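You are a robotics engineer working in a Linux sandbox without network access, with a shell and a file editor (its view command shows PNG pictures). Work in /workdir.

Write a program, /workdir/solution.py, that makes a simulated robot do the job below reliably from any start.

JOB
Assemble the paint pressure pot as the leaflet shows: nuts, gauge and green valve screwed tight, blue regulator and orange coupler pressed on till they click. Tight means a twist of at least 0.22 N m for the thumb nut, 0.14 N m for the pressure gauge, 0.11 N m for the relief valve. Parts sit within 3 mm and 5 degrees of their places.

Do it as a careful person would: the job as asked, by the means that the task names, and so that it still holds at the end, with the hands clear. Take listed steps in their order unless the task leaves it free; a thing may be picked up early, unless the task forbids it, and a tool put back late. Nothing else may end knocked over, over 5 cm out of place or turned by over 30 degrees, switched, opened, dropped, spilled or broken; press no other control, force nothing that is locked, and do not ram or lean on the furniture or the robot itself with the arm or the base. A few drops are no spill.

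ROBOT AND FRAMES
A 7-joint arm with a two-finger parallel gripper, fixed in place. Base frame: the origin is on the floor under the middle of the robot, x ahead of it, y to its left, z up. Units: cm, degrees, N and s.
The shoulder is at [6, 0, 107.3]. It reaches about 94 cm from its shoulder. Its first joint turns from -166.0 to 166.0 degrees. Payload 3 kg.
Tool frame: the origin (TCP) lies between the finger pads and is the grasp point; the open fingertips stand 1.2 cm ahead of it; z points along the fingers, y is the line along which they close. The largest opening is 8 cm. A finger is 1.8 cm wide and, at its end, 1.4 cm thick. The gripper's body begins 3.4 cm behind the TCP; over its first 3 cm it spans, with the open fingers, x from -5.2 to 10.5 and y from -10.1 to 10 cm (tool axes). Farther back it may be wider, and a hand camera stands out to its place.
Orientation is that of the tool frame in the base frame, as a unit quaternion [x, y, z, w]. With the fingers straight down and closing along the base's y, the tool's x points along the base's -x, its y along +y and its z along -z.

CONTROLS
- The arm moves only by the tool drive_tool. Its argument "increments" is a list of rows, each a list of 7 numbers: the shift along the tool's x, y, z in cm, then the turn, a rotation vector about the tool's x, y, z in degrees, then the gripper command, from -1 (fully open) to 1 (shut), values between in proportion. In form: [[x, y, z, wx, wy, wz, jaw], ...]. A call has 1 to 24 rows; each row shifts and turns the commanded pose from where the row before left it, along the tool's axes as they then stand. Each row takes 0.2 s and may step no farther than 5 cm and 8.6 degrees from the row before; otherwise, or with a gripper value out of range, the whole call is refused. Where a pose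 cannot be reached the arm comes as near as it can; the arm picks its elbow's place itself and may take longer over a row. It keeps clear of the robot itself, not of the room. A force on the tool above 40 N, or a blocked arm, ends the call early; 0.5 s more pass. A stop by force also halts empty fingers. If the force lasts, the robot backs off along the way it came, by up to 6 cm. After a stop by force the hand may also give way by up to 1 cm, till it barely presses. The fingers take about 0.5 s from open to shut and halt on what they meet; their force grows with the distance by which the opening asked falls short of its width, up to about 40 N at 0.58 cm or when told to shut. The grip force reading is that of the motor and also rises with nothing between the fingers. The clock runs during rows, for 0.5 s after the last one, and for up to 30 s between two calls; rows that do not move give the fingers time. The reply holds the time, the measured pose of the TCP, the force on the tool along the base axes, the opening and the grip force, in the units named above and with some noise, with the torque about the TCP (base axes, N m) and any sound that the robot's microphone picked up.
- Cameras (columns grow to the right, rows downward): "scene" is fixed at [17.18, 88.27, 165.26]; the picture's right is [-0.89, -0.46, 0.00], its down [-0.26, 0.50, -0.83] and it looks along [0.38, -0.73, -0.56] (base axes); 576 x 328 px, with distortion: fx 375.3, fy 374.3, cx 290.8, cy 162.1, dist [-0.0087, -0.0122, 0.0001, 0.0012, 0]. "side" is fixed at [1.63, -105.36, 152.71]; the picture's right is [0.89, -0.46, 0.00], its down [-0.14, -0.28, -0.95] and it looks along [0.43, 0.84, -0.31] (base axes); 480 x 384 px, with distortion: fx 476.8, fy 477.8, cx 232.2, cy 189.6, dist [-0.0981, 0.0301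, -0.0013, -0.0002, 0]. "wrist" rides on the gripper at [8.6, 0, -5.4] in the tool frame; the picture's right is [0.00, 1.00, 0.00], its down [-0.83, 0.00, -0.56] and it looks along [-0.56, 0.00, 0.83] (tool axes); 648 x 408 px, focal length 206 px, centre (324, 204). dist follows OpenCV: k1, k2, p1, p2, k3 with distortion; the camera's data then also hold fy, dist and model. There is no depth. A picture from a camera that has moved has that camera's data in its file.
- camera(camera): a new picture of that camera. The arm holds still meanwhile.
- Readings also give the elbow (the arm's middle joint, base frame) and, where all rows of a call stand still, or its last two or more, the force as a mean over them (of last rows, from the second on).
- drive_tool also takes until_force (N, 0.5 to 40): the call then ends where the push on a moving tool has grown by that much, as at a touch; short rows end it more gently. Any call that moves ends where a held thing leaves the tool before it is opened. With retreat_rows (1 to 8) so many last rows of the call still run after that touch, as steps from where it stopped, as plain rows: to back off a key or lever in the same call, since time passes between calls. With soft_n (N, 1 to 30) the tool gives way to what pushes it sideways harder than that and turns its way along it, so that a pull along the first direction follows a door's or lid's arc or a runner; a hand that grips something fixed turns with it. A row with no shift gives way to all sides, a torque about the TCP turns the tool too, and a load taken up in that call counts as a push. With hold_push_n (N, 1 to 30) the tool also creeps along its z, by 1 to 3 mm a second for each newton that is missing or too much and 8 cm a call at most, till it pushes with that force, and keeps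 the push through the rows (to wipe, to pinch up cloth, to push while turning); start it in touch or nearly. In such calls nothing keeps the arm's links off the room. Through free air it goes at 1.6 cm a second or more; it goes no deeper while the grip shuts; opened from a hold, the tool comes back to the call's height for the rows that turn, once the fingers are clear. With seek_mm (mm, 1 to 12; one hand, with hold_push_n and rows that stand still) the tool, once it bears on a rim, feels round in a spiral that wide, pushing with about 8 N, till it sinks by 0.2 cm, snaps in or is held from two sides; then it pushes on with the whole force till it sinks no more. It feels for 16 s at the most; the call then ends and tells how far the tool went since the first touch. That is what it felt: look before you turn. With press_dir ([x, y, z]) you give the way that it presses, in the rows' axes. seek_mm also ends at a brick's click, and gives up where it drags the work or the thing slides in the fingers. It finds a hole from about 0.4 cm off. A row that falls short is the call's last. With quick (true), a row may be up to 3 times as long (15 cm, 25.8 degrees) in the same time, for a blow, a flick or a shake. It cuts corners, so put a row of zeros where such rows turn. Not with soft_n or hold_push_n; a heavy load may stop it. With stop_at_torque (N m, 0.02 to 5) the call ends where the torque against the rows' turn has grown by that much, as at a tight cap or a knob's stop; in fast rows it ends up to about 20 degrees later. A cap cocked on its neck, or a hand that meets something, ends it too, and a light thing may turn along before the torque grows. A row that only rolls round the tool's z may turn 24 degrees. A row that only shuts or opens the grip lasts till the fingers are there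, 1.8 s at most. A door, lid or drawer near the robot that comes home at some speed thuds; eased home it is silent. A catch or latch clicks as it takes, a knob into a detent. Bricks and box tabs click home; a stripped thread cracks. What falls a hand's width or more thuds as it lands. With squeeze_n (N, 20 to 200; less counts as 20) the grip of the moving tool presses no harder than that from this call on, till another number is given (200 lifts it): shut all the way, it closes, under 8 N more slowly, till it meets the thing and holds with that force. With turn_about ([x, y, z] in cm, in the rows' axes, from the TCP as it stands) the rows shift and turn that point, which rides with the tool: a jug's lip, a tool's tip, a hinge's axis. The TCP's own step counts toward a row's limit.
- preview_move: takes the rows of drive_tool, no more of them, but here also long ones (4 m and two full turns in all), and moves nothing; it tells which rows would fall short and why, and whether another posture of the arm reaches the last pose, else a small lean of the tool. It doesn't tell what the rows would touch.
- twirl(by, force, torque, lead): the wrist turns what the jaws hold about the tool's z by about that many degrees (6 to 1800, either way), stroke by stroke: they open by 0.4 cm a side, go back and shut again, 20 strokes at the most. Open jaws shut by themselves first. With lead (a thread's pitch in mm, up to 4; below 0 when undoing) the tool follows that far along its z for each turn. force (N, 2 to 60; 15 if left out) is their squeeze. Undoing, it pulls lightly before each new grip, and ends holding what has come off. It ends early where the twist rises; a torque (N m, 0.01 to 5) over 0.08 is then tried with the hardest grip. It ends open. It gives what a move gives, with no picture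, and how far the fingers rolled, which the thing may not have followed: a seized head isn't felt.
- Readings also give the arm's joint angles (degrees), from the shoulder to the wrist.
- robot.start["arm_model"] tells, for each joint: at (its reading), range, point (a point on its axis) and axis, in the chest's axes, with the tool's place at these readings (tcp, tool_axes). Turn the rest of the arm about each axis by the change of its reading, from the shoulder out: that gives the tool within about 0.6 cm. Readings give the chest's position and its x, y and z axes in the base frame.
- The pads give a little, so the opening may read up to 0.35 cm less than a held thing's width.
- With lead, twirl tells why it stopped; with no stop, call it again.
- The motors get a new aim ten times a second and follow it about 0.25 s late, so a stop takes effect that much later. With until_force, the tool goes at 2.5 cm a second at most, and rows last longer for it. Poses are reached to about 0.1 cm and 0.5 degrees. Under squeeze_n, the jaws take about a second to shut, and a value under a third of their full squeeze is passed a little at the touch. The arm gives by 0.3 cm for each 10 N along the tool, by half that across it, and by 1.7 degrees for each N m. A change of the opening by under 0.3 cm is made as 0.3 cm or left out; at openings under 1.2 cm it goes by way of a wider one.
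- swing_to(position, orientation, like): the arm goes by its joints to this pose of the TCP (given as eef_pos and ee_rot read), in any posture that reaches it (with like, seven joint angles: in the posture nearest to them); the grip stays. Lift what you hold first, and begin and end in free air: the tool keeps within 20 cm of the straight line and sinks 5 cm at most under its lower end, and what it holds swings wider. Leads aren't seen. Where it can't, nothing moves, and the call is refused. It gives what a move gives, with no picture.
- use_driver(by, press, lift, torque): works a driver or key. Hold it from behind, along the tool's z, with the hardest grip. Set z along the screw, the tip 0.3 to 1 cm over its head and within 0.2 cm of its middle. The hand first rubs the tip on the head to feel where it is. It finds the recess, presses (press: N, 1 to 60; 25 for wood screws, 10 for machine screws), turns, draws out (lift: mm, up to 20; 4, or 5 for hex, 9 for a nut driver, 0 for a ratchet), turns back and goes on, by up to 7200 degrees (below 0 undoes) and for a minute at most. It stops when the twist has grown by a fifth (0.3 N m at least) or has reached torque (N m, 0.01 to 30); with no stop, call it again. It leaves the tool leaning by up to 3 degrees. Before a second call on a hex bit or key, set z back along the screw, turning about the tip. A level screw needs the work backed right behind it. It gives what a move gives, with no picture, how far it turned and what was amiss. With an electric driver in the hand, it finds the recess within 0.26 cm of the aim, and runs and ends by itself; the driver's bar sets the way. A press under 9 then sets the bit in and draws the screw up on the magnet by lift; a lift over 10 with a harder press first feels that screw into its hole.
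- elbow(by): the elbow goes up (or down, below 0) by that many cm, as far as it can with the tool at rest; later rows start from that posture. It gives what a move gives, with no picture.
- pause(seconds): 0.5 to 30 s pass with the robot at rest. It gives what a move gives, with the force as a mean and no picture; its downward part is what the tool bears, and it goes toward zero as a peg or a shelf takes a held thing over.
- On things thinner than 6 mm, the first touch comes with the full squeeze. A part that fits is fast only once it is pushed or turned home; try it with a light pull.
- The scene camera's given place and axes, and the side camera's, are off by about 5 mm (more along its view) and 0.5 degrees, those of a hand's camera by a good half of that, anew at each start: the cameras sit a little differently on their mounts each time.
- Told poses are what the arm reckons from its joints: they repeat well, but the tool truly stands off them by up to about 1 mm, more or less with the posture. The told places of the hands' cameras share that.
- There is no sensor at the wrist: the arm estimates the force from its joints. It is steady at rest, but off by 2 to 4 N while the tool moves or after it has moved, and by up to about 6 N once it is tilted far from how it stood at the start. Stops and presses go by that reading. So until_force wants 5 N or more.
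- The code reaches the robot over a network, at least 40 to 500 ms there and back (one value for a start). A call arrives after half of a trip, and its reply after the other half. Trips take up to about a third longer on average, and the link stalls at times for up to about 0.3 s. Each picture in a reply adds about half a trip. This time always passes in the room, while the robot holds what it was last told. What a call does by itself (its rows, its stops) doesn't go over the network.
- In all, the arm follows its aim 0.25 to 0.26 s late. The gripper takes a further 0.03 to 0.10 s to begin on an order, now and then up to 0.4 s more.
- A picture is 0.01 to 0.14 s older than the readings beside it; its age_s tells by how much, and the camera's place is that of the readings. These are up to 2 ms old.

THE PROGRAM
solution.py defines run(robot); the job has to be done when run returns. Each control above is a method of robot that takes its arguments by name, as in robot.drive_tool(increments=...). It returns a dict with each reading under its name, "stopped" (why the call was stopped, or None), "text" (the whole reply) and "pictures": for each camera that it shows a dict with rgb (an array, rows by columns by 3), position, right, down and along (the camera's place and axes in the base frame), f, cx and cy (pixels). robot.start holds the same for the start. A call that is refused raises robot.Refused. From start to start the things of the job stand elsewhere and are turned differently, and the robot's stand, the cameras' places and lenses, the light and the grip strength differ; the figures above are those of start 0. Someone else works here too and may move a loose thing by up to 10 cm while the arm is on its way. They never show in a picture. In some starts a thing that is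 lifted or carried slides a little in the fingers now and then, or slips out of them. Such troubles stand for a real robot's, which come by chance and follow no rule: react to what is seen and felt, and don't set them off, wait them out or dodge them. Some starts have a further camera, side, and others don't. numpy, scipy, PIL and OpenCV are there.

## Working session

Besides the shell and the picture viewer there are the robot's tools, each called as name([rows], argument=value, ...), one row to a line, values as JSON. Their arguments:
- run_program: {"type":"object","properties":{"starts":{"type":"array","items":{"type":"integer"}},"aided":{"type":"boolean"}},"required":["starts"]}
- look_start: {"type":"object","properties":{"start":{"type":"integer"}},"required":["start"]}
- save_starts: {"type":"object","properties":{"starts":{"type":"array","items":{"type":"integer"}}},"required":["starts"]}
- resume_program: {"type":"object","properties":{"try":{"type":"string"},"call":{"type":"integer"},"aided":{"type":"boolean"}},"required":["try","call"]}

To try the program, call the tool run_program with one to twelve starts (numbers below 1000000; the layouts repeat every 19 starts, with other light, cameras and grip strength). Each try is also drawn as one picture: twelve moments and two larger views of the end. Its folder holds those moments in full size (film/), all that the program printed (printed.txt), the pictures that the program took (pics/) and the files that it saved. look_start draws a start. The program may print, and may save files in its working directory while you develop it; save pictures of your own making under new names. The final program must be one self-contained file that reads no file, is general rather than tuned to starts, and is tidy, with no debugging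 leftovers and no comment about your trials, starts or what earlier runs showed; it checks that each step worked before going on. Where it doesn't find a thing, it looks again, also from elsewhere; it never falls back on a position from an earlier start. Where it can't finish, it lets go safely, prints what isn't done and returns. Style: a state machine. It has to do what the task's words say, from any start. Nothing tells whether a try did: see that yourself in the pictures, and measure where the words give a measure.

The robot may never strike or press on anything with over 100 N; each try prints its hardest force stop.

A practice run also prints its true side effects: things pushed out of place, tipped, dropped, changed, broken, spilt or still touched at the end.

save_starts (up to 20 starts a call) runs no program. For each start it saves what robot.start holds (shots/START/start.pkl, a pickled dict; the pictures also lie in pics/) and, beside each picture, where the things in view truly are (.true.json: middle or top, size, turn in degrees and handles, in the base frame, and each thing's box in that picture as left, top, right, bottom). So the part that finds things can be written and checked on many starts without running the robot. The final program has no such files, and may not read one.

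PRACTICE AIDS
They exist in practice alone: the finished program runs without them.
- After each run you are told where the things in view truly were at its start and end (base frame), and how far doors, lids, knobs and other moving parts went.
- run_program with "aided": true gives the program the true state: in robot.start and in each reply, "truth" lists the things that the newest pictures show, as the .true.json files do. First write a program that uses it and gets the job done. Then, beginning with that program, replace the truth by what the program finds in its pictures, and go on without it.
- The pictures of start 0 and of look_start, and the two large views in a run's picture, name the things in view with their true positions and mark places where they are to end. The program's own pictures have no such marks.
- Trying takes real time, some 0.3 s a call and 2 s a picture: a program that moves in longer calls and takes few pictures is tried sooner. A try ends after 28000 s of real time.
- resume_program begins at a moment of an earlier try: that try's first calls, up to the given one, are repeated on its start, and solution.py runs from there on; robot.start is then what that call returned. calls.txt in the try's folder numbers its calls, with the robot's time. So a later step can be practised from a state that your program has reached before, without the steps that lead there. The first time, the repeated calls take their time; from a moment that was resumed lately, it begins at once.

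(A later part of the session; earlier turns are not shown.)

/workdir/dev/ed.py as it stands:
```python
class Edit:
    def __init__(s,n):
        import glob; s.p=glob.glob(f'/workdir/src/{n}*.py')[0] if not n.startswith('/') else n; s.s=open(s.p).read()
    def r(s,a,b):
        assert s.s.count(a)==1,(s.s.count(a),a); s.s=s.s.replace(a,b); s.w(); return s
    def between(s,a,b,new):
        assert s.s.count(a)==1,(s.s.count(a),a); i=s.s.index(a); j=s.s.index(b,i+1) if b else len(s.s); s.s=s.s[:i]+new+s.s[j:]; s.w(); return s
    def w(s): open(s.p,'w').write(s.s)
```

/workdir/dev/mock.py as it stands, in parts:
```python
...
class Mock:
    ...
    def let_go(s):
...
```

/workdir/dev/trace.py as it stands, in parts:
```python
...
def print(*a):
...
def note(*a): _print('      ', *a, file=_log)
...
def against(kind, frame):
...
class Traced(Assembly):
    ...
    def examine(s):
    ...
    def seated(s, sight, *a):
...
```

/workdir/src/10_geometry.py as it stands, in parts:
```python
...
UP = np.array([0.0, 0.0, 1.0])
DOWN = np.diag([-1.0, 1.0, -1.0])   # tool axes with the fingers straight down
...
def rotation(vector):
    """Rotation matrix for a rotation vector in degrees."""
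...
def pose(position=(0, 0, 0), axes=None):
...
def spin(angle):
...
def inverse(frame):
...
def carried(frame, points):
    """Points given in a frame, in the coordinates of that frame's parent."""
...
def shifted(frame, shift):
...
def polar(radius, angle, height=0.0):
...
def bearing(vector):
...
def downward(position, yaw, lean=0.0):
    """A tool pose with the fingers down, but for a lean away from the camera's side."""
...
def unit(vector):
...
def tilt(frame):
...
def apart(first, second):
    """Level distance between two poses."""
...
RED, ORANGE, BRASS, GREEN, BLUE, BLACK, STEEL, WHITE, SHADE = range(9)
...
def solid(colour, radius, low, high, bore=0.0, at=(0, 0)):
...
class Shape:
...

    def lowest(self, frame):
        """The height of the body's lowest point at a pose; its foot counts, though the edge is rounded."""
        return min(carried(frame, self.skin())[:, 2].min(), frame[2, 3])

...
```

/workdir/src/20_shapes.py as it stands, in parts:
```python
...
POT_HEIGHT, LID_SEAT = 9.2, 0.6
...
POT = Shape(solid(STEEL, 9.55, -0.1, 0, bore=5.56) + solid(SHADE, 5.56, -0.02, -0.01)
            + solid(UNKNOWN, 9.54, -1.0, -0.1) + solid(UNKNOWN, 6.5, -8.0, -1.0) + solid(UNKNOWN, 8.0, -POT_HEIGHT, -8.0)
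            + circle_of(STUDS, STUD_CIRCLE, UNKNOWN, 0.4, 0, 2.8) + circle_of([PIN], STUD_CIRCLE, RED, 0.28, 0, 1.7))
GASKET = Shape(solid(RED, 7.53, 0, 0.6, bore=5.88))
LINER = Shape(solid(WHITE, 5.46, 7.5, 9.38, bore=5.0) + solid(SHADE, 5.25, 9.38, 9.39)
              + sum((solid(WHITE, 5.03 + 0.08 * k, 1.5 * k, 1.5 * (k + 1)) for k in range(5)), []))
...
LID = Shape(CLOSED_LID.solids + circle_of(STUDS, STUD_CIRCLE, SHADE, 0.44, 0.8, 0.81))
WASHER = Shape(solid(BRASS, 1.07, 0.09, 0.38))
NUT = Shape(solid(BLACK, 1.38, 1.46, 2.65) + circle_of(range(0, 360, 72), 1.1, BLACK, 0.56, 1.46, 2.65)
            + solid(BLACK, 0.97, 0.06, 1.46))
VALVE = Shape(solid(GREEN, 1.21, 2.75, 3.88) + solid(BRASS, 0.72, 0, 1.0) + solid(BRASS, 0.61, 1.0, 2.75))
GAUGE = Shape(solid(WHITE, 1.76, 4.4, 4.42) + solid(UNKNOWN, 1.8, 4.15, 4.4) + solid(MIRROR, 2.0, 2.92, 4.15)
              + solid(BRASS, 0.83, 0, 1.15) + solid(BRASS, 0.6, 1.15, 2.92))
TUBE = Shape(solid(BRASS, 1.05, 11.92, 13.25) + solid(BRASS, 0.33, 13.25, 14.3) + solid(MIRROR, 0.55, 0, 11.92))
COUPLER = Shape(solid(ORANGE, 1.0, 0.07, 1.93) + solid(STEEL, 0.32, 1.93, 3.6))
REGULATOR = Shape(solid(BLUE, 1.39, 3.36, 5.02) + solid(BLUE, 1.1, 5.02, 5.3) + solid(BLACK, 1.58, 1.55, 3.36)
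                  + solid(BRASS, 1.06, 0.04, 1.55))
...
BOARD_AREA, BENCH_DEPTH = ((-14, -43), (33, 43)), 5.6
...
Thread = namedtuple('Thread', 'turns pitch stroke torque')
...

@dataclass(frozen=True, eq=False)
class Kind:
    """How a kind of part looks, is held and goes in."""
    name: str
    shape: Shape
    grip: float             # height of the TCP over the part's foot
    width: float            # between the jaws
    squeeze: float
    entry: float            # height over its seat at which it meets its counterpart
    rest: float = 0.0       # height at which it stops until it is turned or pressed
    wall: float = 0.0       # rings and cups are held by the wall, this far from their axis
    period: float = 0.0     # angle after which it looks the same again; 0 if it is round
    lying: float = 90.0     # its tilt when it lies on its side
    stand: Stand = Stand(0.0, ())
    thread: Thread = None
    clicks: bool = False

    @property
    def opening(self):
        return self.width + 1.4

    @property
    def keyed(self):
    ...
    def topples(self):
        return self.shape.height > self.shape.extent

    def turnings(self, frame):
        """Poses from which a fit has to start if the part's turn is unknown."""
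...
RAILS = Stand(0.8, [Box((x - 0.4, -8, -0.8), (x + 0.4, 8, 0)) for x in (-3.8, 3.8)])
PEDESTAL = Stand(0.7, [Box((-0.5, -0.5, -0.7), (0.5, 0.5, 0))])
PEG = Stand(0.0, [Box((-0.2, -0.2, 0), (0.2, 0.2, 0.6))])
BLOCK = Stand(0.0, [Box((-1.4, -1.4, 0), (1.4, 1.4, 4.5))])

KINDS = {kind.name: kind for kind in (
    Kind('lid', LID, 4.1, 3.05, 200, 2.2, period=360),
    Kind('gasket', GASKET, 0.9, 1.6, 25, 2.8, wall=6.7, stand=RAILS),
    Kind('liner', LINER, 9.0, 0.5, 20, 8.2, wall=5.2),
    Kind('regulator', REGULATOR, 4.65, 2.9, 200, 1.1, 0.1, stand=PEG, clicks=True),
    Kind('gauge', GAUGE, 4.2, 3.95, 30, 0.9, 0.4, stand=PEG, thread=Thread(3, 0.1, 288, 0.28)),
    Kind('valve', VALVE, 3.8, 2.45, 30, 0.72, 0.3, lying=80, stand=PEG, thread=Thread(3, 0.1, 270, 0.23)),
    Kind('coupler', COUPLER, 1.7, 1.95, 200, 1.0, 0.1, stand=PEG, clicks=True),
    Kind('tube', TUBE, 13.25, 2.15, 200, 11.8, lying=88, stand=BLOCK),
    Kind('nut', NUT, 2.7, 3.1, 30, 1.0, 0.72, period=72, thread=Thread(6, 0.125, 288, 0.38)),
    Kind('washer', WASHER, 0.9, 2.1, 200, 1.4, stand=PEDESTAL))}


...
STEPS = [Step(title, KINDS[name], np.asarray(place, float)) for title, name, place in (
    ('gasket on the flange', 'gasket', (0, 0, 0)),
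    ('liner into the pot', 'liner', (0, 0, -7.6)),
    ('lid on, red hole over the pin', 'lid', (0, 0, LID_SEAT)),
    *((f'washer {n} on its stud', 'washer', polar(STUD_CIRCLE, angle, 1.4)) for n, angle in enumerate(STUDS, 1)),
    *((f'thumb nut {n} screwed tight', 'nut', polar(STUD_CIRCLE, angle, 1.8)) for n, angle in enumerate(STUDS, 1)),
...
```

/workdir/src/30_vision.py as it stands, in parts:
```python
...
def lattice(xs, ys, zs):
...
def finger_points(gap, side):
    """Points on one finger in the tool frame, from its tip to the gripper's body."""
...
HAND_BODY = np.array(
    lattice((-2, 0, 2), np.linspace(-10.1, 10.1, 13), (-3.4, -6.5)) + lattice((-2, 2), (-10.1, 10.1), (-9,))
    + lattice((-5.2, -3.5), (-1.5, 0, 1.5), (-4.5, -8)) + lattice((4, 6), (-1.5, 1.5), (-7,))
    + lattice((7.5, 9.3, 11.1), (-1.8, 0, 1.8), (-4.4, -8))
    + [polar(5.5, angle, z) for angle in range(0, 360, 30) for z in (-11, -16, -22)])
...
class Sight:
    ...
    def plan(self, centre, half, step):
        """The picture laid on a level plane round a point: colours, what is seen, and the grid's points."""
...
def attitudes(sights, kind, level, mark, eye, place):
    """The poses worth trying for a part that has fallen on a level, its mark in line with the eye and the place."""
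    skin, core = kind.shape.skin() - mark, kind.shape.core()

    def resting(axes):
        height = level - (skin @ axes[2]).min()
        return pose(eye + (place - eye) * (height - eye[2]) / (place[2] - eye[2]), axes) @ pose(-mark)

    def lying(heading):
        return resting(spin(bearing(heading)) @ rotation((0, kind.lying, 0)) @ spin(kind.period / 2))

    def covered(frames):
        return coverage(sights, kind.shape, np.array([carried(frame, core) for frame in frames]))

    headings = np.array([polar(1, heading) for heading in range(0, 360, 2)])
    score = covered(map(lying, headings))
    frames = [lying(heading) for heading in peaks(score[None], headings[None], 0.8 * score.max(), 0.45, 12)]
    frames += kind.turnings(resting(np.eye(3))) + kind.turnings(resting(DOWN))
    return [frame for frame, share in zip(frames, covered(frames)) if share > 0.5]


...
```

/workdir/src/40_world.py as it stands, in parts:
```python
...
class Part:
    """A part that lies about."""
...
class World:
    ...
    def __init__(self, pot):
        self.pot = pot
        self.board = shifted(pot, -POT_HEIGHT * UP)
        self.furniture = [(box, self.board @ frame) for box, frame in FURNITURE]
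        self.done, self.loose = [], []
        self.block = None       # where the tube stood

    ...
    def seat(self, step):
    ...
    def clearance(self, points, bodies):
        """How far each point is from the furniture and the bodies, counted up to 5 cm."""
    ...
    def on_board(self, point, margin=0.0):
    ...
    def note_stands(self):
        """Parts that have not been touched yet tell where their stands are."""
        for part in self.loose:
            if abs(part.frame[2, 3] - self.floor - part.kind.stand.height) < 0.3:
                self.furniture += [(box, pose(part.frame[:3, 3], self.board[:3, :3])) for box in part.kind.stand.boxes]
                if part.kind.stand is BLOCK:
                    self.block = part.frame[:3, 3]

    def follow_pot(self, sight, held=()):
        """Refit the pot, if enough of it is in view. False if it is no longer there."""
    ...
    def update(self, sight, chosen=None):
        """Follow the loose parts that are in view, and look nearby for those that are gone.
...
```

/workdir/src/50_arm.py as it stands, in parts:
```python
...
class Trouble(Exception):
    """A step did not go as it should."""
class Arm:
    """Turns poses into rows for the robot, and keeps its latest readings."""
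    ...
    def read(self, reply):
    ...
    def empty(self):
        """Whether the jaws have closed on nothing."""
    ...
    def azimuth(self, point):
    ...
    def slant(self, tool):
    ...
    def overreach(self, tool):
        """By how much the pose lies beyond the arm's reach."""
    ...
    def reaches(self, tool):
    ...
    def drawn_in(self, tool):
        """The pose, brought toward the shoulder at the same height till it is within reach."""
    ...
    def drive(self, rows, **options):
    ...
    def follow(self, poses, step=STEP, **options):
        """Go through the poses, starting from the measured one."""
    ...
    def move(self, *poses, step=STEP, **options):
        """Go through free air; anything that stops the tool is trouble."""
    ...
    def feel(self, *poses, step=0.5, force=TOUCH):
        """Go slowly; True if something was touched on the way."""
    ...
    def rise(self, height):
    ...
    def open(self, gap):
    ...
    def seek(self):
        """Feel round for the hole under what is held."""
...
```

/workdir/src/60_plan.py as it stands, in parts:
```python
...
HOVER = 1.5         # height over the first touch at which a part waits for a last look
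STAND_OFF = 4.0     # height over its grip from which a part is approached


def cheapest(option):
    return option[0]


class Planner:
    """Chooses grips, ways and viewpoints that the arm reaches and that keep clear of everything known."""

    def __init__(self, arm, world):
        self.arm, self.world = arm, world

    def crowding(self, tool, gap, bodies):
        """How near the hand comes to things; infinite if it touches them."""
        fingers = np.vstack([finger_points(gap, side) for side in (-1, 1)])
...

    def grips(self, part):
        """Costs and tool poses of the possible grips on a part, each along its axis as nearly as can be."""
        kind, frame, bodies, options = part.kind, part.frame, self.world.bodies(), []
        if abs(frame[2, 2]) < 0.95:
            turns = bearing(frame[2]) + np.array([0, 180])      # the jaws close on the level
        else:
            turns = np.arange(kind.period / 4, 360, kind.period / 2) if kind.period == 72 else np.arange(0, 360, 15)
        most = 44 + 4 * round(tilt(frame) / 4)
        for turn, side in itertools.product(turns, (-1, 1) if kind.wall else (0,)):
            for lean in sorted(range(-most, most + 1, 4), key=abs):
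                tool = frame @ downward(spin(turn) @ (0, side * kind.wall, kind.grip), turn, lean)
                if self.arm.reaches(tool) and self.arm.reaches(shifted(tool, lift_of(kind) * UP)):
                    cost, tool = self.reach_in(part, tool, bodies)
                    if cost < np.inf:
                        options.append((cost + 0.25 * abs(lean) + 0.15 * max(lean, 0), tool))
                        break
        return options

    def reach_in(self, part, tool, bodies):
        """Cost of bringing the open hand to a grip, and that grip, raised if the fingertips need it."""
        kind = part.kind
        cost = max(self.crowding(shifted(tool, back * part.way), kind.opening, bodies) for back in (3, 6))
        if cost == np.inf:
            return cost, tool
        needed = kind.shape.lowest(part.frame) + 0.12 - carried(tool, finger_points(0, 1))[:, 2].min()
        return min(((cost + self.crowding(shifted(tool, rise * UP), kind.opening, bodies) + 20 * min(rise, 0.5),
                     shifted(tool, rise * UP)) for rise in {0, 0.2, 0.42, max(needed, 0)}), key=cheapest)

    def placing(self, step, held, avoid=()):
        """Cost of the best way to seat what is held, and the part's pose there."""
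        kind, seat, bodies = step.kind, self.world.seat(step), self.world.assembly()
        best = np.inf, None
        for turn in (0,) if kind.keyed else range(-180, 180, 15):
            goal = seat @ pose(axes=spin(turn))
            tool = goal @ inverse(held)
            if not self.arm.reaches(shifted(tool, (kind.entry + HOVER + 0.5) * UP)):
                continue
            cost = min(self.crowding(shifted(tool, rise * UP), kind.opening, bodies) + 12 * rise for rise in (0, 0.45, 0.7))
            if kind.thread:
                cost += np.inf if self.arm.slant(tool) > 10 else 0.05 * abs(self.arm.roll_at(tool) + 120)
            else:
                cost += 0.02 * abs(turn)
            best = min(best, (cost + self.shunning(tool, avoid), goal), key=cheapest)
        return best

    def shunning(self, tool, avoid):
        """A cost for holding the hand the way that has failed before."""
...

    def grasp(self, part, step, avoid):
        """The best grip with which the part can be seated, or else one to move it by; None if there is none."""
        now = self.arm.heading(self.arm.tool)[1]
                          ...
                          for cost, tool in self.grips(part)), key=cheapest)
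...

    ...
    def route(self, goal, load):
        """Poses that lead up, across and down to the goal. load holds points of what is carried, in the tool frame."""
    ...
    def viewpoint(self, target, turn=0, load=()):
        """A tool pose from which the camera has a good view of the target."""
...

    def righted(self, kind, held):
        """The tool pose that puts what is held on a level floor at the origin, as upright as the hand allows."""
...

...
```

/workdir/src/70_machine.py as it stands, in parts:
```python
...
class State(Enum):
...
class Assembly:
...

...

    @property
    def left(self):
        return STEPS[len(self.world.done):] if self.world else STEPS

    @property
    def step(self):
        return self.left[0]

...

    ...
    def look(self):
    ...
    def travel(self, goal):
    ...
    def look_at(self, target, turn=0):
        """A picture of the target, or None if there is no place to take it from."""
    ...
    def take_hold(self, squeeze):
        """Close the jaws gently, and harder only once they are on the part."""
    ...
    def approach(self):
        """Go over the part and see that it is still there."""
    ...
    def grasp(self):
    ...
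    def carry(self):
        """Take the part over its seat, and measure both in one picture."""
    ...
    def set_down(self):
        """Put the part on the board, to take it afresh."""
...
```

```bash
cd /workdir; cp -r src src_021; python3 - <<'P'
exec(open('/workdir/dev/ed.py').read())
e=Edit('20')
e.r('''    lying: float = 90.0     # its tilt when it lies on its side
''','''    lying: float = 90.0     # its tilt when it lies on its side
    steady: float = 90.0    # tilt from which it rocks back on its foot
''')
e.between('''KINDS = {kind.name''','''

@dataclass(frozen=True, eq=False)
class Step''','''KINDS = {kind.name: kind for kind in (
    Kind('lid', LID, 4.1, 3.05, 200, 2.2, period=360),
    Kind('gasket', GASKET, 0.9, 1.6, 25, 2.8, wall=6.7, stand=RAILS),
    Kind('liner', LINER, 9.0, 0.5, 20, 8.2, wall=5.2, lying=87, steady=35),
    Kind('regulator', REGULATOR, 4.65, 2.9, 200, 1.1, 0.1, steady=15, stand=PEG, clicks=True),
    Kind('gauge', GAUGE, 4.2, 3.95, 30, 0.9, 0.4, steady=10, stand=PEG, thread=Thread(3, 0.1, 288, 0.28)),
    Kind('valve', VALVE, 3.8, 2.45, 30, 0.72, 0.3, lying=80, steady=11, stand=PEG, thread=Thread(3, 0.1, 270, 0.23)),
    Kind('coupler', COUPLER, 1.7, 1.95, 200, 1.0, 0.1, steady=30, stand=PEG, clicks=True),
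    Kind('tube', TUBE, 13.25, 2.15, 200, 11.8, lying=88, steady=3, stand=BLOCK),
    Kind('nut', NUT, 2.7, 3.1, 30, 1.0, 0.72, period=72, steady=22, thread=Thread(6, 0.125, 288, 0.38)),
    Kind('washer', WASHER, 0.9, 2.1, 200, 1.4, stand=PEDESTAL))}
''')
e.r('''        return self.shape.height > self.shape.extent
''','''        return self.steady < 90

    @property
    def flat_topped(self):
        return self.shape.radius[self.shape.high.argmax()] > 0.9

    @property
    def lift(self):
        """How far it has to go straight up to be free of its stand."""
        return max([4.0] + [box.middle[2] + box.half[2] + 1.2 for box in self.stand.boxes])
''')
Edit('30').r("kind.turnings(resting(np.eye(3))) + kind.turnings(resting(DOWN))","kind.turnings(resting(np.eye(3))) + kind.turnings(resting(DOWN)) * int(kind.flat_topped)")
Edit('40').r('''

    @property
    def way(self):
        """The direction from which the hand comes to it."""
        return unit(UP + 0.9 * self.frame[:3, 2]) if self.toppled else UP
''','\n')
e=Edit('60')
e.between('''def cheapest(option)''','''class Planner''','''# way: the direction from which the hand comes; detours: how often the part has to be put down before it is seated
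Grip = namedtuple('Grip', 'tool opening way detours', defaults=[0])
ROUGH = 3           # the detours of a grip that is only fit to move a part


def cheapest(option):
    return option[0]


''')
e.r("STAND_OFF = 4.0     # height over its grip from which a part is approached\n\n\n","STAND_OFF = 4.0     # distance from its grip at which a part is looked at for the last time\nPOT_LEEWAY = 4.0    # how far the pot may be slid from where it stood\n\n")
e.between('''    def grips(self, part):''','''    def placing(self''','''    def grips(self, part):
        """Costs and grips by the part's head or wall, each along its axis as nearly as can be."""
        kind, frame = part.kind, part.frame
        if abs(frame[2, 2]) < 0.95:
            turns = bearing(frame[2]) + np.array([0, 180])      # the jaws close on the level
        else:
            turns = np.arange(kind.period / 4, 360, kind.period / 2) if kind.period == 72 else np.arange(0, 360, 15)
        most = 44 + 4 * round(tilt(frame) / 4)
        for turn, side in itertools.product(turns, (-1, 1) if kind.wall else (0,)):
            for lean in sorted(range(-most, most + 1, 2 if part.toppled else 4), key=abs):
                tool = frame @ downward(spin(turn) @ (0, side * kind.wall, kind.grip), turn, lean)
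                cost, grip = self.reach_in(part, tool, kind.opening)
                if cost < np.inf:
                    yield cost + 0.25 * abs(lean) + 0.15 * max(lean, 0), grip
                    break

    def rough_grips(self, part):
        """Costs and grips from any side and anywhere along a small part; it may turn as the jaws close."""
        shape, frame = part.kind.shape, part.frame
        skin, count = carried(frame, shape.skin(0.7)), math.ceil(shape.height / 2.8) if shape.height > 8 else 1
        for share, yaw in itertools.product((np.arange(count) + 0.5) / count, range(0, 360, 15)):
            for lean in (0, -12, 12, -24, 18, 22, -36):
                tool = downward(carried(frame, share * shape.height * UP), yaw, lean)
                local = carried(inverse(tool), skin)
                opening = 2 * np.abs(local[np.abs(local[:, 0]) < 1.3, 1]).max(initial=0) + 1.2
                cost, grip = self.reach_in(part, tool, opening) if opening <= 8 else (np.inf, None)
                if cost < np.inf:
                    askew = abs(np.prod(frame[:3, 2] @ tool[:3, :2]))
                    yield cost + opening + 20 * askew + 8 * abs(share - 0.5), grip._replace(detours=ROUGH)
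                    break

    def reach_in(self, part, tool, opening):
        """Cost of bringing the open hand to a pose, and the grip there, raised if the fingertips need it."""
        bodies = self.world.bodies()
        if not (self.arm.reaches(tool) and self.arm.reaches(shifted(tool, part.kind.lift * UP))):
            return np.inf, None
        needed = part.kind.shape.lowest(part.frame) + 0.12 - carried(tool, finger_points(0, 1))[:, 2].min()
        cost, tool = min(((self.crowding(shifted(tool, rise * UP), opening, bodies) + 20 * min(rise, 0.5),
                           shifted(tool, rise * UP)) for rise in {0, 0.2, 0.42, max(needed, 0)}), key=cheapest)
        for way in (UP, -tool[:3, 2]) if cost < np.inf else ():
            on_way = max(self.crowding(shifted(tool, back * way), opening, bodies) for back in (1.5, 3, 6))
            if on_way < np.inf:
                return cost + on_way, Grip(tool, opening, way)
        return np.inf, None

''')
e.between('''    def grasp(self, part, step, avoid):''','''    def lowest(self''','''    def grasp(self, part, step, avoid=()):
        """The best grip with which the part can be seated, or else stood up, or else moved; None if there is none."""
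        kind, heading, rated = part.kind, self.arm.heading(self.arm.tool)[1], []
        options = [(cost + 0.015 * abs(self.arm.heading(grip.tool)[1] - heading) + self.shunning(grip.tool, avoid), grip)
                   for cost, grip in list(self.grips(part)) or self.rough_grips(part)]
        for cost, grip in sorted(options, key=cheapest):
            if grip.detours == ROUGH:
                return grip
            held = inverse(grip.tool) @ part.frame
            placing = np.inf if part.toppled and kind.stand is not BLOCK else self.placing(step, held)[0]
            if placing < np.inf:
                rated.append((cost + placing, grip))
            else:
                left = tilt(self.put_down(kind, held, 0) @ held)
                rated.append((cost + 100 + left, grip._replace(detours=1 + (left > kind.steady))))
            if sum(not grip.detours for _, grip in rated) == 6:
                break
        return min(rated, key=cheapest, default=(np.inf, None))[1]

''')
e.between('''    def righted(self''',None,'''    def put_down(self, kind, held, wanted):
        """The tool pose that puts what is held on a floor at the origin, as near the wanted tilt as the hand allows."""
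        points, options = np.vstack([carried(held, kind.shape.skin()), finger_points(0, 1)]), []
        for lean in range(-Arm.MOST_SLANT, Arm.MOST_SLANT + 1):
            tool = downward((0, 0, 0), 0, lean)
            tool[:3, 3] = -np.array([*carried(tool @ held, kind.shape.middle)[:2], carried(tool, points)[:, 2].min()])
            if carried(tool, HAND_BODY)[:, 2].min() > 1.0:
                options.append((abs(tilt(tool @ held) - wanted) + 0.02 * abs(lean), tool))
        return min(options, key=cheapest)[1]

    def free_places(self, kind, standing):
        """Places on the board that have room for a part and lie well within reach, the most handy first."""
        arm, world, bodies = self.arm, self.world, self.world.bodies()
        if standing and kind.stand is BLOCK:
            return world.blocks

        def cost(place):
            reach = arm.overreach(downward(place + (kind.grip + kind.lift) * UP, arm.azimuth(place)))
            return (apart(pose(place), arm.tool) + 5 * max(reach + 2, 0, -28 - reach)
                    + 4 * max(24 - apart(pose(place), world.pot), 0))

        radius = kind.shape.extent if standing else kind.shape.size
        column = [polar(out, angle, height) for out in np.linspace(0, radius, 4)
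                  for angle in range(0, 360, 30) for height in (2.6, 9)]
        places = carried(world.board, lattice(*(np.arange(low, high, 3) for low, high in zip(*BOARD_AREA)), [0]))
        return sorted((place for place in places if world.on_board(place, min(radius, 3) + 4)
                       and world.clearance(place + column, bodies).min() > 2.5), key=cost)

    def ways_down(self, kind, held, wanted):
        """Tool poses at which what is held can be put down at about this tilt, the most handy first."""
        arm, bodies, at_origin = self.arm, self.world.bodies(), self.put_down(kind, held, wanted)
        if not wanted and tilt(at_origin @ held) > kind.steady:
            return
        for place in self.free_places(kind, not wanted):
            options = []
            for turn in range(-180, 180, 20):
                tool = pose(place, spin(arm.heading(arm.tool)[1] + turn)) @ at_origin
                if arm.reaches(tool) and arm.reaches(shifted(tool, kind.lift * UP)):
                    cost = max(self.crowding(shifted(tool, shift), arm.gap + 1.4, bodies)
                               for shift in (0.15 * UP, 4 * UP, 8 * UP, -STAND_OFF * tool[:3, 2]))
                    options += [(cost + 0.02 * abs(turn), tool)] * int(cost < np.inf)
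            yield from (tool for _, tool in sorted(options, key=cheapest)[:None if 20 < wanted < 160 else 1])

    def free_spot(self, step, held, tilts):
        """Where to put down what is held, at the first of the tilts that can be had, for a good grip on it next."""
        for wanted in tilts:
            options = []
            for tool in itertools.islice(self.ways_down(step.kind, held, wanted), 80 if 20 < wanted < 160 else 6):
                grip = self.grasp(Part(step.kind, rested(step.kind, tool @ held, wanted, self.world.floor)), step)
                options.append((grip.detours if grip else np.inf, tool))
                if options[-1][0] <= round(wanted / 90):
                    break
            if options:
                return min(options, key=cheapest)[1]
        return None

    def push(self, part):
        """Where shut fingertips meet the pot's flange to slide it away from a part, and how far; None if in vain."""
        world, options = self.world, []
        away = bearing(world.board[:3, 3] - part.middle)
        shift = (world.board[:3, 3] + polar(POT_LEEWAY, away) - world.pot[:3, 3]) * (1, 1, 0)
        if np.linalg.norm(shift) < 1 or apart(part.frame, world.pot) > 20 or part.middle[2] > world.pot[2, 3]:
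            return None
        for side, lean in itertools.product((-1, 1), range(12, 45, 8)):
            tool = downward((0, 0, 0), bearing(-side * shift), -side * lean)
            tip = max(carried(tool, finger_points(0, 1)) * (1, 1, 1), key=lambda point: point @ shift)
            tool[:3, 3] = world.pot[:3, 3] - POT.extent * unit(shift) - 0.5 * UP - tip @ tool[:3, :3] * (1, 0, 1) @ tool[:3, :3].T
            if self.arm.reaches(tool) and self.arm.reaches(shifted(tool, shift)):
                options.append((self.crowding(shifted(tool, -0.3 * unit(shift)), 0, world.bodies()) + 0.05 * lean, tool))
        cost, tool = min(options, key=cheapest, default=(np.inf, None))
        return (tool, shift) if cost < np.inf else None


def rested(kind, frame, wanted, floor):
    """The pose at which a part comes to rest on the floor, once it has rocked to the wanted tilt."""
    middle = pose(kind.shape.middle)
    axes = rotation(unit(np.cross(UP, frame[:3, 2])) * (wanted - tilt(frame))) @ frame[:3, :3]
    frame = pose((frame @ middle)[:3, 3], axes) @ inverse(middle)
    return shifted(frame, (floor - kind.shape.lowest(frame)) * UP)
''')
e.r('''            tip = max(carried(tool, finger_points(0, 1)) * (1, 1, 1), key=lambda point: point @ shift)
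            tool[:3, 3] = world.pot[:3, 3] - POT.extent * unit(shift) - 0.5 * UP - tip @ tool[:3, :3] * (1, 0, 1) @ tool[:3, :3].T
''','''            tool[:3, 3] = world.pot[:3, 3] - POT.extent * unit(shift) - 0.5 * UP - carried(tool, (0.9 * side, 0, 1.2))
''')
w=Edit('40')
w.r("        self.block = None       # where the tube stood","        self.blocks = []        # where the tube stood")
w.r("self.block = part.frame[:3, 3]","self.blocks.append(part.frame[:3, 3])")
P
python3 - <<'P'
exec(open('/workdir/dev/lib.py').read())
for side in (-1,1):
    shift=np.array([1.,0,0]); t=downward((0,0,0),bearing(-side*shift),-side*20); print(side,'x',t[:3,0],'z',t[:3,2],carried(t,(0.9*side,0,1.2)))
P
```

```text
-1 x [-0.94   0.    -0.342] z [ 0.342  0.    -0.94 ] [ 1.256  0.    -0.82 ]
1 x [0.94  0.    0.342] z [ 0.342  0.    -0.94 ] [ 1.256  0.    -0.82 ]
```

```bash
cd /workdir; python3 - <<'P'
exec(open('/workdir/dev/ed.py').read())
e=Edit('70')
e.r("LEVELS = (0.0, POT_HEIGHT + 0.7, POT_HEIGHT + 2.9)      # over the board, at which a dropped part may come to rest","LEVELS = (0.0, POT_HEIGHT + 1.0, POT_HEIGHT + 2.9)      # over the board, at which a dropped part may come to rest")
e.r("    APPROACH = auto()\n","    APPROACH = auto()\n    MAKE_ROOM = auto()\n")
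e.r("MOST_TRIES = 16","MOST_TRIES = 24")
e.r("self.grip = None        # the tool's pose on it","self.grip = None        # how it is taken")
e.r('''    def take_hold(self, squeeze):
        """Close the jaws gently, and harder only once they are on the part."""
        self.arm.shut(min(squeeze, 30))
        if abs(self.arm.gap - self.kind.width) > 0.35:
''','''    def take_hold(self, squeeze, anyhow=False):
        """Close the jaws gently, and harder only once they are on the part."""
        self.arm.shut(min(squeeze, 30))
        if self.arm.empty or not (anyhow or abs(self.arm.gap - self.kind.width) < 0.35):
''')
e.between('''    def approach(self):''','''    def carry(self):''','''    def approach(self):
        """Go over the part and see that it is still there."""
        now = self.now
        now.grip = self.plan.grasp(now.part, self.step, now.failed)
        if now.grip is None:
            return State.MAKE_ROOM
        self.arm.jaw = 1 - now.grip.opening / 4
        now.failed.append(now.grip.tool)
        self.travel(self.arm.drawn_in(self.off_grip(STAND_OFF + 5)))
        now.failed.pop()
        return State.GRASP if self.keeps_still(1.0) else State.CHOOSE

    def off_grip(self, distance):
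        return shifted(self.now.grip.tool, distance * self.now.grip.way)

    def keeps_still(self, limit):
        """Look at the chosen part, and move the grip with it. False if it is gone or the grip no longer suits."""
        now, before = self.now, self.now.part.frame
        self.world.update(self.look(), now.part)
        if now.part not in self.world.loose or np.abs(now.part.frame - before)[:3, 3].max() > limit:
            return False
        now.grip = now.grip._replace(tool=now.part.frame @ inverse(before) @ now.grip.tool)
        return self.plan.crowding(self.off_grip(0.1), now.grip.opening, self.world.bodies()) < np.inf

    def make_room(self):
        """The hand does not get at the part. If the pot is in the way, slide that aside a little."""
        arm, world = self.arm, self.world
        touch, shift = self.plan.push(self.now.part)
        if touch is None:
            self.now.part.refusals += 1
            raise Trouble(f'there is no room to grip the {self.kind.name}')
        arm.shut(200)
        self.travel(shifted(touch, -2 * unit(shift)))
        arm.feel(shifted(touch, shift), step=0.3, force=arm.SHOVE)
        world.pot = shifted(world.pot, max((arm.tool - touch)[:3, 3] @ unit(shift), 0) * unit(shift))
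        arm.follow([shifted(arm.tool, -2 * unit(shift))])
        self.now.part.sure = False
        sight = self.look_at(world.pot[:3, 3])
        return State.CHOOSE if sight and world.follow_pot(sight) else State.REFIND_POT

    def grasp(self):
        arm, now, kind, part = self.arm, self.now, self.kind, self.now.part
        now.failed.append(now.grip.tool)
        self.travel(self.off_grip(STAND_OFF))
        if not self.keeps_still(0.8):
            return State.CHOOSE
        if arm.feel(self.off_grip(0.6)):
            raise Trouble('the fingers met something')
        if arm.feel(now.grip.tool, step=0.15):
            arm.move(shifted(arm.tool, 0.1 * UP))
        rough = now.grip.detours == ROUGH
        self.take_hold(30 if rough else kind.squeeze, rough)
        held, gap = inverse(arm.tool) @ part.frame, arm.gap
        held[1, 3] = (inverse(now.grip.tool) @ part.frame)[1, 3]    # the jaws centre what they close on
        snagged = arm.feel(shifted(arm.tool, kind.lift * now.grip.way), force=arm.SNAG)
        if snagged or arm.empty or (arm.gap < gap - 0.4 and not rough):
            if not arm.empty:
                arm.feel(now.grip.tool, step=0.3)
            raise Trouble(f'the {kind.name} did not come up with the hand')
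        now.failed.pop()
        self.world.loose.remove(part)
        now.held, now.misses, now.askew = held, 0, False
        return State.SET_DOWN if now.grip.detours else State.CARRY

''')
e.between('''    def set_down(self):''','''    # ------------------------------------------------------------ fitting it''','''    def set_down(self):
        """Put the part on the board to take it afresh: upright if the grip allows it, or else on its side."""
        arm, now, kind = self.arm, self.now, self.kind
        tilts = [tilt(now.part.frame)] if now.grip.detours == ROUGH else [0, kind.lying]
        tool = self.plan.free_spot(self.step, now.held, tilts)
        if tool is None:
            raise Trouble(f'there is no free place for the {kind.name}')
        into_block = kind.stand is BLOCK and tilt(tool @ now.held) < 20
        self.travel(shifted(tool, kind.lift * UP))
        if not arm.feel(shifted(tool, 1.0 * UP)):
            arm.feel(shifted(tool, -0.3 * UP), step=0.12, force=arm.LIGHT_TOUCH)
        elif into_block:
            arm.seek()
            arm.feel(shifted(arm.tool, (tool[2, 3] - arm.tool[2, 3]) * UP))
        if arm.empty:
            raise Trouble(f'the {kind.name} has left the hand')
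        now.part, now.held = Part(kind, arm.tool @ now.held, sure=False), None
        now.last_seen = now.part.middle
        self.world.loose.append(now.part)
        arm.open(arm.gap + 1.4)
        arm.feel(arm.tool @ pose(-STAND_OFF * UP))
        return State.CHOOSE

''')
e.r("        now.turned, now.grip = turned, before\n","        now.turned = turned\n")
e.r('''        dropped = now.held is not None and arm.empty
''','''        arm.wait()
        dropped = now.held is not None and arm.empty
''')
e.r('''            arm.open(self.kind.opening)
            arm.rise(STAND_OFF)
            if dropped and not''','''            arm.let_go(self.kind.opening)
            arm.rise(STAND_OFF, now.grip.way if now.grip else UP)
            if dropped and not''')
e.r('''        return State.SET_DOWN if now.askew or now.misses >= 4 or now.tries % 6 == 0 else State.CARRY''','''        afresh = now.askew or now.grip.detours or now.misses >= 4 or now.tries % 6 == 0
        return State.SET_DOWN if afresh else State.CARRY''')
e.r('''            self.now.held = None
            self.arm.open(self.kind.opening)
''','''            self.now.held = None
            self.arm.let_go(self.kind.opening)
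''')
e.r("        arm.open(arm.gap + 1.4)\n","        arm.let_go()\n")
a=Edit('50')
a.r("    TOUCH, LIGHT_TOUCH, SNAG = 7, 5, 13     # forces that stop a move; the last allows for a part's weight\n","    TOUCH, LIGHT_TOUCH = 7, 5               # forces that stop a move\n    SNAG, SHOVE = 13, 32                    # the same, allowing for a part's weight and for the pot's friction\n")
a.r('''    def rise(self, height):
        if self.feel(self.drawn_in(shifted(self.tool, height * UP)), force=self.SNAG):''','''    def rise(self, height, way=UP):
        if self.feel(self.drawn_in(shifted(self.tool, height * way)), force=self.SNAG):''')
a.r('''    def shut(self, squeeze):''','''    def let_go(self, least=0.0):
        """Open the jaws enough to free whatever they may be pressing on."""
        self.open(float(np.clip(self.gap + PLAY * (self.jaw == 1), least, 8)))

    def wait(self):
        self.drive([(0,) * 6] * 3)

    def shut(self, squeeze):''')
Edit('20').r("        return self.width + 1.4\n","        return self.width + PLAY\n").r("Thread = namedtuple(","PLAY = 1.4      # by how much the jaws open wider than what they take\n\nThread = namedtuple(")
Edit('60').r("arm.gap + 1.4","arm.gap + PLAY").r("            return None\n        for side, lean","            return None, None\n        for side, lean").r("        return (tool, shift) if cost < np.inf else None","        return (tool, shift) if cost < np.inf else (None, None)")
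P
grep -n "lift_of\|\.way\b\|world.block\b" src/*.py dev/*.py | grep -v "grip.way"
cat > dev/mc.py <<'P'
"""Monte Carlo of fallen parts: python3 dev/mc.py kinds n"""
import sys
ARGS=sys.argv[1:]; sys.argv=['x']
exec(open('/workdir/dev/mock.py').read().split("if __name__")[0])
Mock.camera=lambda s,c:{'pictures':{}}
def scene(L,name,rng):
    m=Mock(L); w=m.w; k=[i for i,s in enumerate(STEPS) if s.kind.name==name]; k=rng.choice(k); step=STEPS[k]
    w.done=STEPS[:k]
    for s in STEPS[:k+1]:
        p=min((p for p in w.loose if p.kind is s.kind),key=lambda p:apart(p.frame,w.pot)); w.loose.remove(p)
    kind=p.kind; sk=kind.shape.skin(0.8)
    while True:
        u=rng.uniform(0,1); at=p.frame[:3,3]*(1-u)+w.seat(step)[:3,3]*u+rng.normal(0,3,3)
        tl=rng.choice([kind.lying,kind.lying,0,180] if name in('nut','gauge') else [kind.lying] if name in ('tube','liner') else [kind.lying,kind.lying,0]) if kind.topples else 0
        R=spin(rng.uniform(0,360))@rotation((0,tl,0))@spin(kind.period/2); f=pose((*at[:2],0),R)@pose(-kind.shape.middle); f=shifted(f,(w.floor-kind.shape.lowest(f))*UP)
        pts=carried(f,sk); up=pts[pts[:,2]>w.floor+.15]
        if w.on_board(at,1) and w.clearance(up,w.bodies()).min()>.1: break
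    part=Part(kind,f); w.loose.append(part); m.arm.tool=downward((*at[:2],115),m.arm.azimuth(at)); m.arm.gap=kind.opening
    return m,w,step,part
def play(m,w,step,part):
    pl=Planner(m.arm,w); arm=m.arm; kind=part.kind; seq=''
    try:
      for _ in range(6):
        g=pl.grasp(part,step,[])
        if g is None:
            t,sh=pl.push(part)
            if t is None: return seq+'X'
            arm.gap=0; pl.route(shifted(t,-2*unit(sh)),np.empty((0,3))); w.pot=shifted(w.pot,sh); arm.tool=shifted(t,sh-2*unit(sh)); seq+='p'; continue
        arm.gap=g.opening
        for d in (9,4): t=arm.drawn_in(shifted(g.tool,d*g.way)); pl.route(t,np.empty((0,3))); arm.tool=t
        seq+=str(g.detours); held=inverse(g.tool)@part.frame; w.loose.remove(part); arm.tool=shifted(g.tool,kind.lift*g.way); arm.gap=g.opening-1.4; load=carried(held,kind.shape.skin(2.5))
        if not g.detours:
            pl.route(shifted(pl.placing(step,held)[1],(kind.entry+HOVER)*UP)@inverse(held),load); return seq
        t=pl.free_spot(step,held,[tilt(part.frame)] if g.detours==ROUGH else [0,kind.lying])
        if t is None: return seq+'S'
        pl.route(shifted(t,kind.lift*UP),load); tl=tilt(t@held)
        part=Part(kind,rested(kind,t@held,0 if tl<=kind.steady else kind.lying if tl<122 else 180,w.floor)); w.loose.append(part); arm.tool=t@pose(-4*UP); arm.gap=g.opening
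        t=pl.viewpoint(part.middle); pl.route(t,np.empty((0,3))); arm.tool=t
    except Trouble: return seq+'W'
    return seq+'L'
if __name__=='__main__' and ARGS:
  for name in ARGS[0].split(','):
    C=Counter(); T=time.time(); ex=[]
    for n in range(int(ARGS[1])):
        m,w,step,part=scene(n%19,name,np.random.default_rng(n)); loc=carried(inverse(w.board),part.middle); tl=int(round(tilt(part.frame)/90))*90; hd=int(bearing(w.board[:3,:3].T@part.frame[:3,2]))
        c=play(m,w,step,part); C[f'{"^-v"[tl//90]}{c}']+=1
        if c[-1]!='0': ex.append((n,c,*loc[:2].round().astype(int).tolist(),tl,hd))
    print(name,dict(sorted(C.items())),round(time.time()-T),'s',ex[:9],flush=True)
P
export OMP_NUM_THREADS=1; timeout 560 python3 dev/mc.py nut,valve,washer 30 > /tmp/a.txt 2>&1 & timeout 560 python3 dev/mc.py tube,coupler,regulator,liner,gauge 30 > /tmp/b.txt 2>&1; wait; cat /tmp/a.txt /tmp/b.txt | sed "s/'//g"
```

```text
nut {-10: 5, -210: 2, -310: 2, ^0: 5, ^10: 1, ^p10: 1, v210: 9, vp210: 5} 165 s []
valve {-10: 5, -210: 5, -310: 5, -X: 1, -p10: 3, -p210: 1, -p310: 4, ^0: 2, ^10: 1, ^p10: 2, ^pX: 1} 198 s [(5, pX, -9, -3, 0, 0), (9, X, -8, -7, 90, -75)]
washer {^0: 21, ^p0: 9} 129 s []
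tube {-0: 1, -10: 1, -20: 12, -30: 14, -p30: 2} 142 s []
coupler {-10: 3, -210: 10, -310: 3, -p10: 1, -p210: 2, -p310: 3, ^0: 2, ^p0: 6} 158 s []
regulator {-10: 16, -210: 7, -310: 1, -31210: 1, -p210: 1, -p310: 1, ^0: 3} 94 s []
liner {-X: 22, -pX: 8} 61 s [(0, X, 1, -17, 90, 152), (1, X, 0, -15, 90, 169), (2, X, 1, -16, 90, -143), (3, X, -1, -20, 90, -57), (4, X, 0, -16, 90, 92), (5, X, -1, -17, 90, -117), (6, pX, 0, -18, 90, -162), (7, X, 2, -19, 90, 12), (8, X, 3, -15, 90, 117)]
```

```bash
cd /workdir; python3 - <<'P'
exec(open('/workdir/dev/ed.py').read())
Edit('20').r('''solid(SHADE, 5.25, 9.38, 9.39)
              + sum((solid(WHITE, 5.03 + 0.08 * k, 1.5 * k, 1.5 * (k + 1)) for k in range(5)), []))''','''solid(SHADE, 5.25, 9.38, 9.39)
              + solid(WHITE, 5.35, 6.0, 7.5, bore=5.0)
              + sum((solid(WHITE, 5.03 + 0.08 * k, 1.5 * k, 1.5 * (k + 1)) for k in range(4)), []))''')
d=Edit('/workdir/dev/drop.py')
d.r("['tube'], ['nut', 'valve', 'gauge', 'coupler', 'regulator', 'washer', 'liner', 'gasket', 'lid'], 4, 16","['tube'], ['nut', 'valve', 'gauge', 'coupler', 'regulator', 'washer', 'liner', 'gasket', 'lid'], 5, 5")
d.r("[3, 3, 3, 3, 3, 1, 1.5, 1, 1.0]","[3, 3, 3, 3, 3, 2, 0.7, 0.7, 0.7]")
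d.r(" and (st.kind.name != 'liner' or 'liner' in s.victims)]","]")
d.r("enumerate(path[:22]) if i > 0","enumerate(path[:22]) if i > 1")
d.r("s.rng.random() ** 0.6","s.rng.random() ** 0.5")
t=Edit('/workdir/dev/trace.py')
t.between("    def examine(s):","    def seated(","")
t.r("        return getattr(Assembly, name)(s)\n","""        result = getattr(Assembly, name)(s)
        if name in ('examine', 'search') and s.left:
            note('KNOWN', *[f'{int(p.sure)} {carried(inverse(s.world.board), p.middle).round(1)} tilt {tilt(p.frame):.0f} {against(p.kind, p.frame)};' for p in s.world.loose if p.kind is s.kind and (not p.sure or np.linalg.norm(p.middle - s.now.part.middle) < 8)])
        if name == 'approach' and s.now.grip: note('GRIP detours', s.now.grip.detours, f'opening {s.now.grip.opening:.1f} slant {s.arm.slant(s.now.grip.tool):.0f} way', s.now.grip.way)
        if name == 'set_down': note(f'PUT tilt {tilt(s.now.part.frame):.0f} at', carried(inverse(s.world.board), s.now.part.middle))
        return result
""")
P
timeout 500 python3 dev/mc.py liner 24 | sed "s/'//g" & timeout 500 python3 dev/mock.py 2,11 1 | cut -c1-150; wait;  python3 dev/build.py drop
```

```text
liner {-10: 4, -X: 14, -pX: 6} 81 s [(0, X, 1, -17, 90, 152), (3, X, -1, -20, 90, -57), (4, X, 0, -16, 90, 92), (5, X, -1, -17, 90, -117), (7, X, 2, -19, 90, 12), (8, X, 3, -15, 90, 117), (9, pX, 0, -18, 90, -87), (10, pX, -1, -17, 90, -173), (11, pX, 6, -17, 90, -78)]
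== layout 2
   [drop] washer
CARRY: the held thing left the tool
   [NEAR] -0.43 [ 60.1  15.3 107.1] 2.0 0
VERIFY: the washer is not on its seat
   [NEAR] -0.41 [ 60.2  15.3 107.1] 2.0 0
VERIFY: the washer is not on its seat
   [NEAR] -0.4 [ 60.2  15.3 107.1] 2.0 0
VERIFY: the washer is not on its seat
   [NEAR] -0.4 [ 60.2  15.3 107.1] 2.0 0
VERIFY: the washer is not on its seat
   [NEAR] -0.4 [ 60.2  15.3 107.1] 2.0 0
VERIFY: the washer is not on its seat
   [NEAR] -0.41 [ 60.2  15.3 107.1] 2.0 0
VERIFY: the washer is not on its seat
   [NEAR] -0.41 [ 60.2  15.3 107.1] 2.0 0
VERIFY: the washer is not on its seat
   [NEAR] -0.41 [ 60.2  15.3 107.1] 2.0 0
VERIFY: the washer is not on its seat
   [NEAR] -0.41 [ 60.2  15.3 107.1] 2.0 0
VERIFY: the washer is not on its seat
   [NEAR] -0.41 [ 60.2  15.3 107.1] 2.0 0
VERIFY: the washer is not on its seat
   [NEAR] -0.41 [ 60.2  15.3 107.1] 2.0 0
VERIFY: the washer is not on its seat
   [NEAR] -0.41 [ 60.2  15.3 107.1] 2.0 0
VERIFY: the washer is not on its seat
Not done: washer 1 on its stud; washer 2 on its stud; washer 3 on its stud; thumb nut 1 screwed tight; thumb nut 2 screwed tight; thumb nut 3 screwed 
sim 777 calls 243 pics 120 real 143 off []
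== layout 11
   [drop] washer
CARRY: the held thing left the tool
   [drop] nut
CARRY: the held thing left the tool
   [moved] valve
   [moved] gauge
The pot is assembled.
sim 1028 calls 428 pics 79 real 78 off []
2027 lines
```

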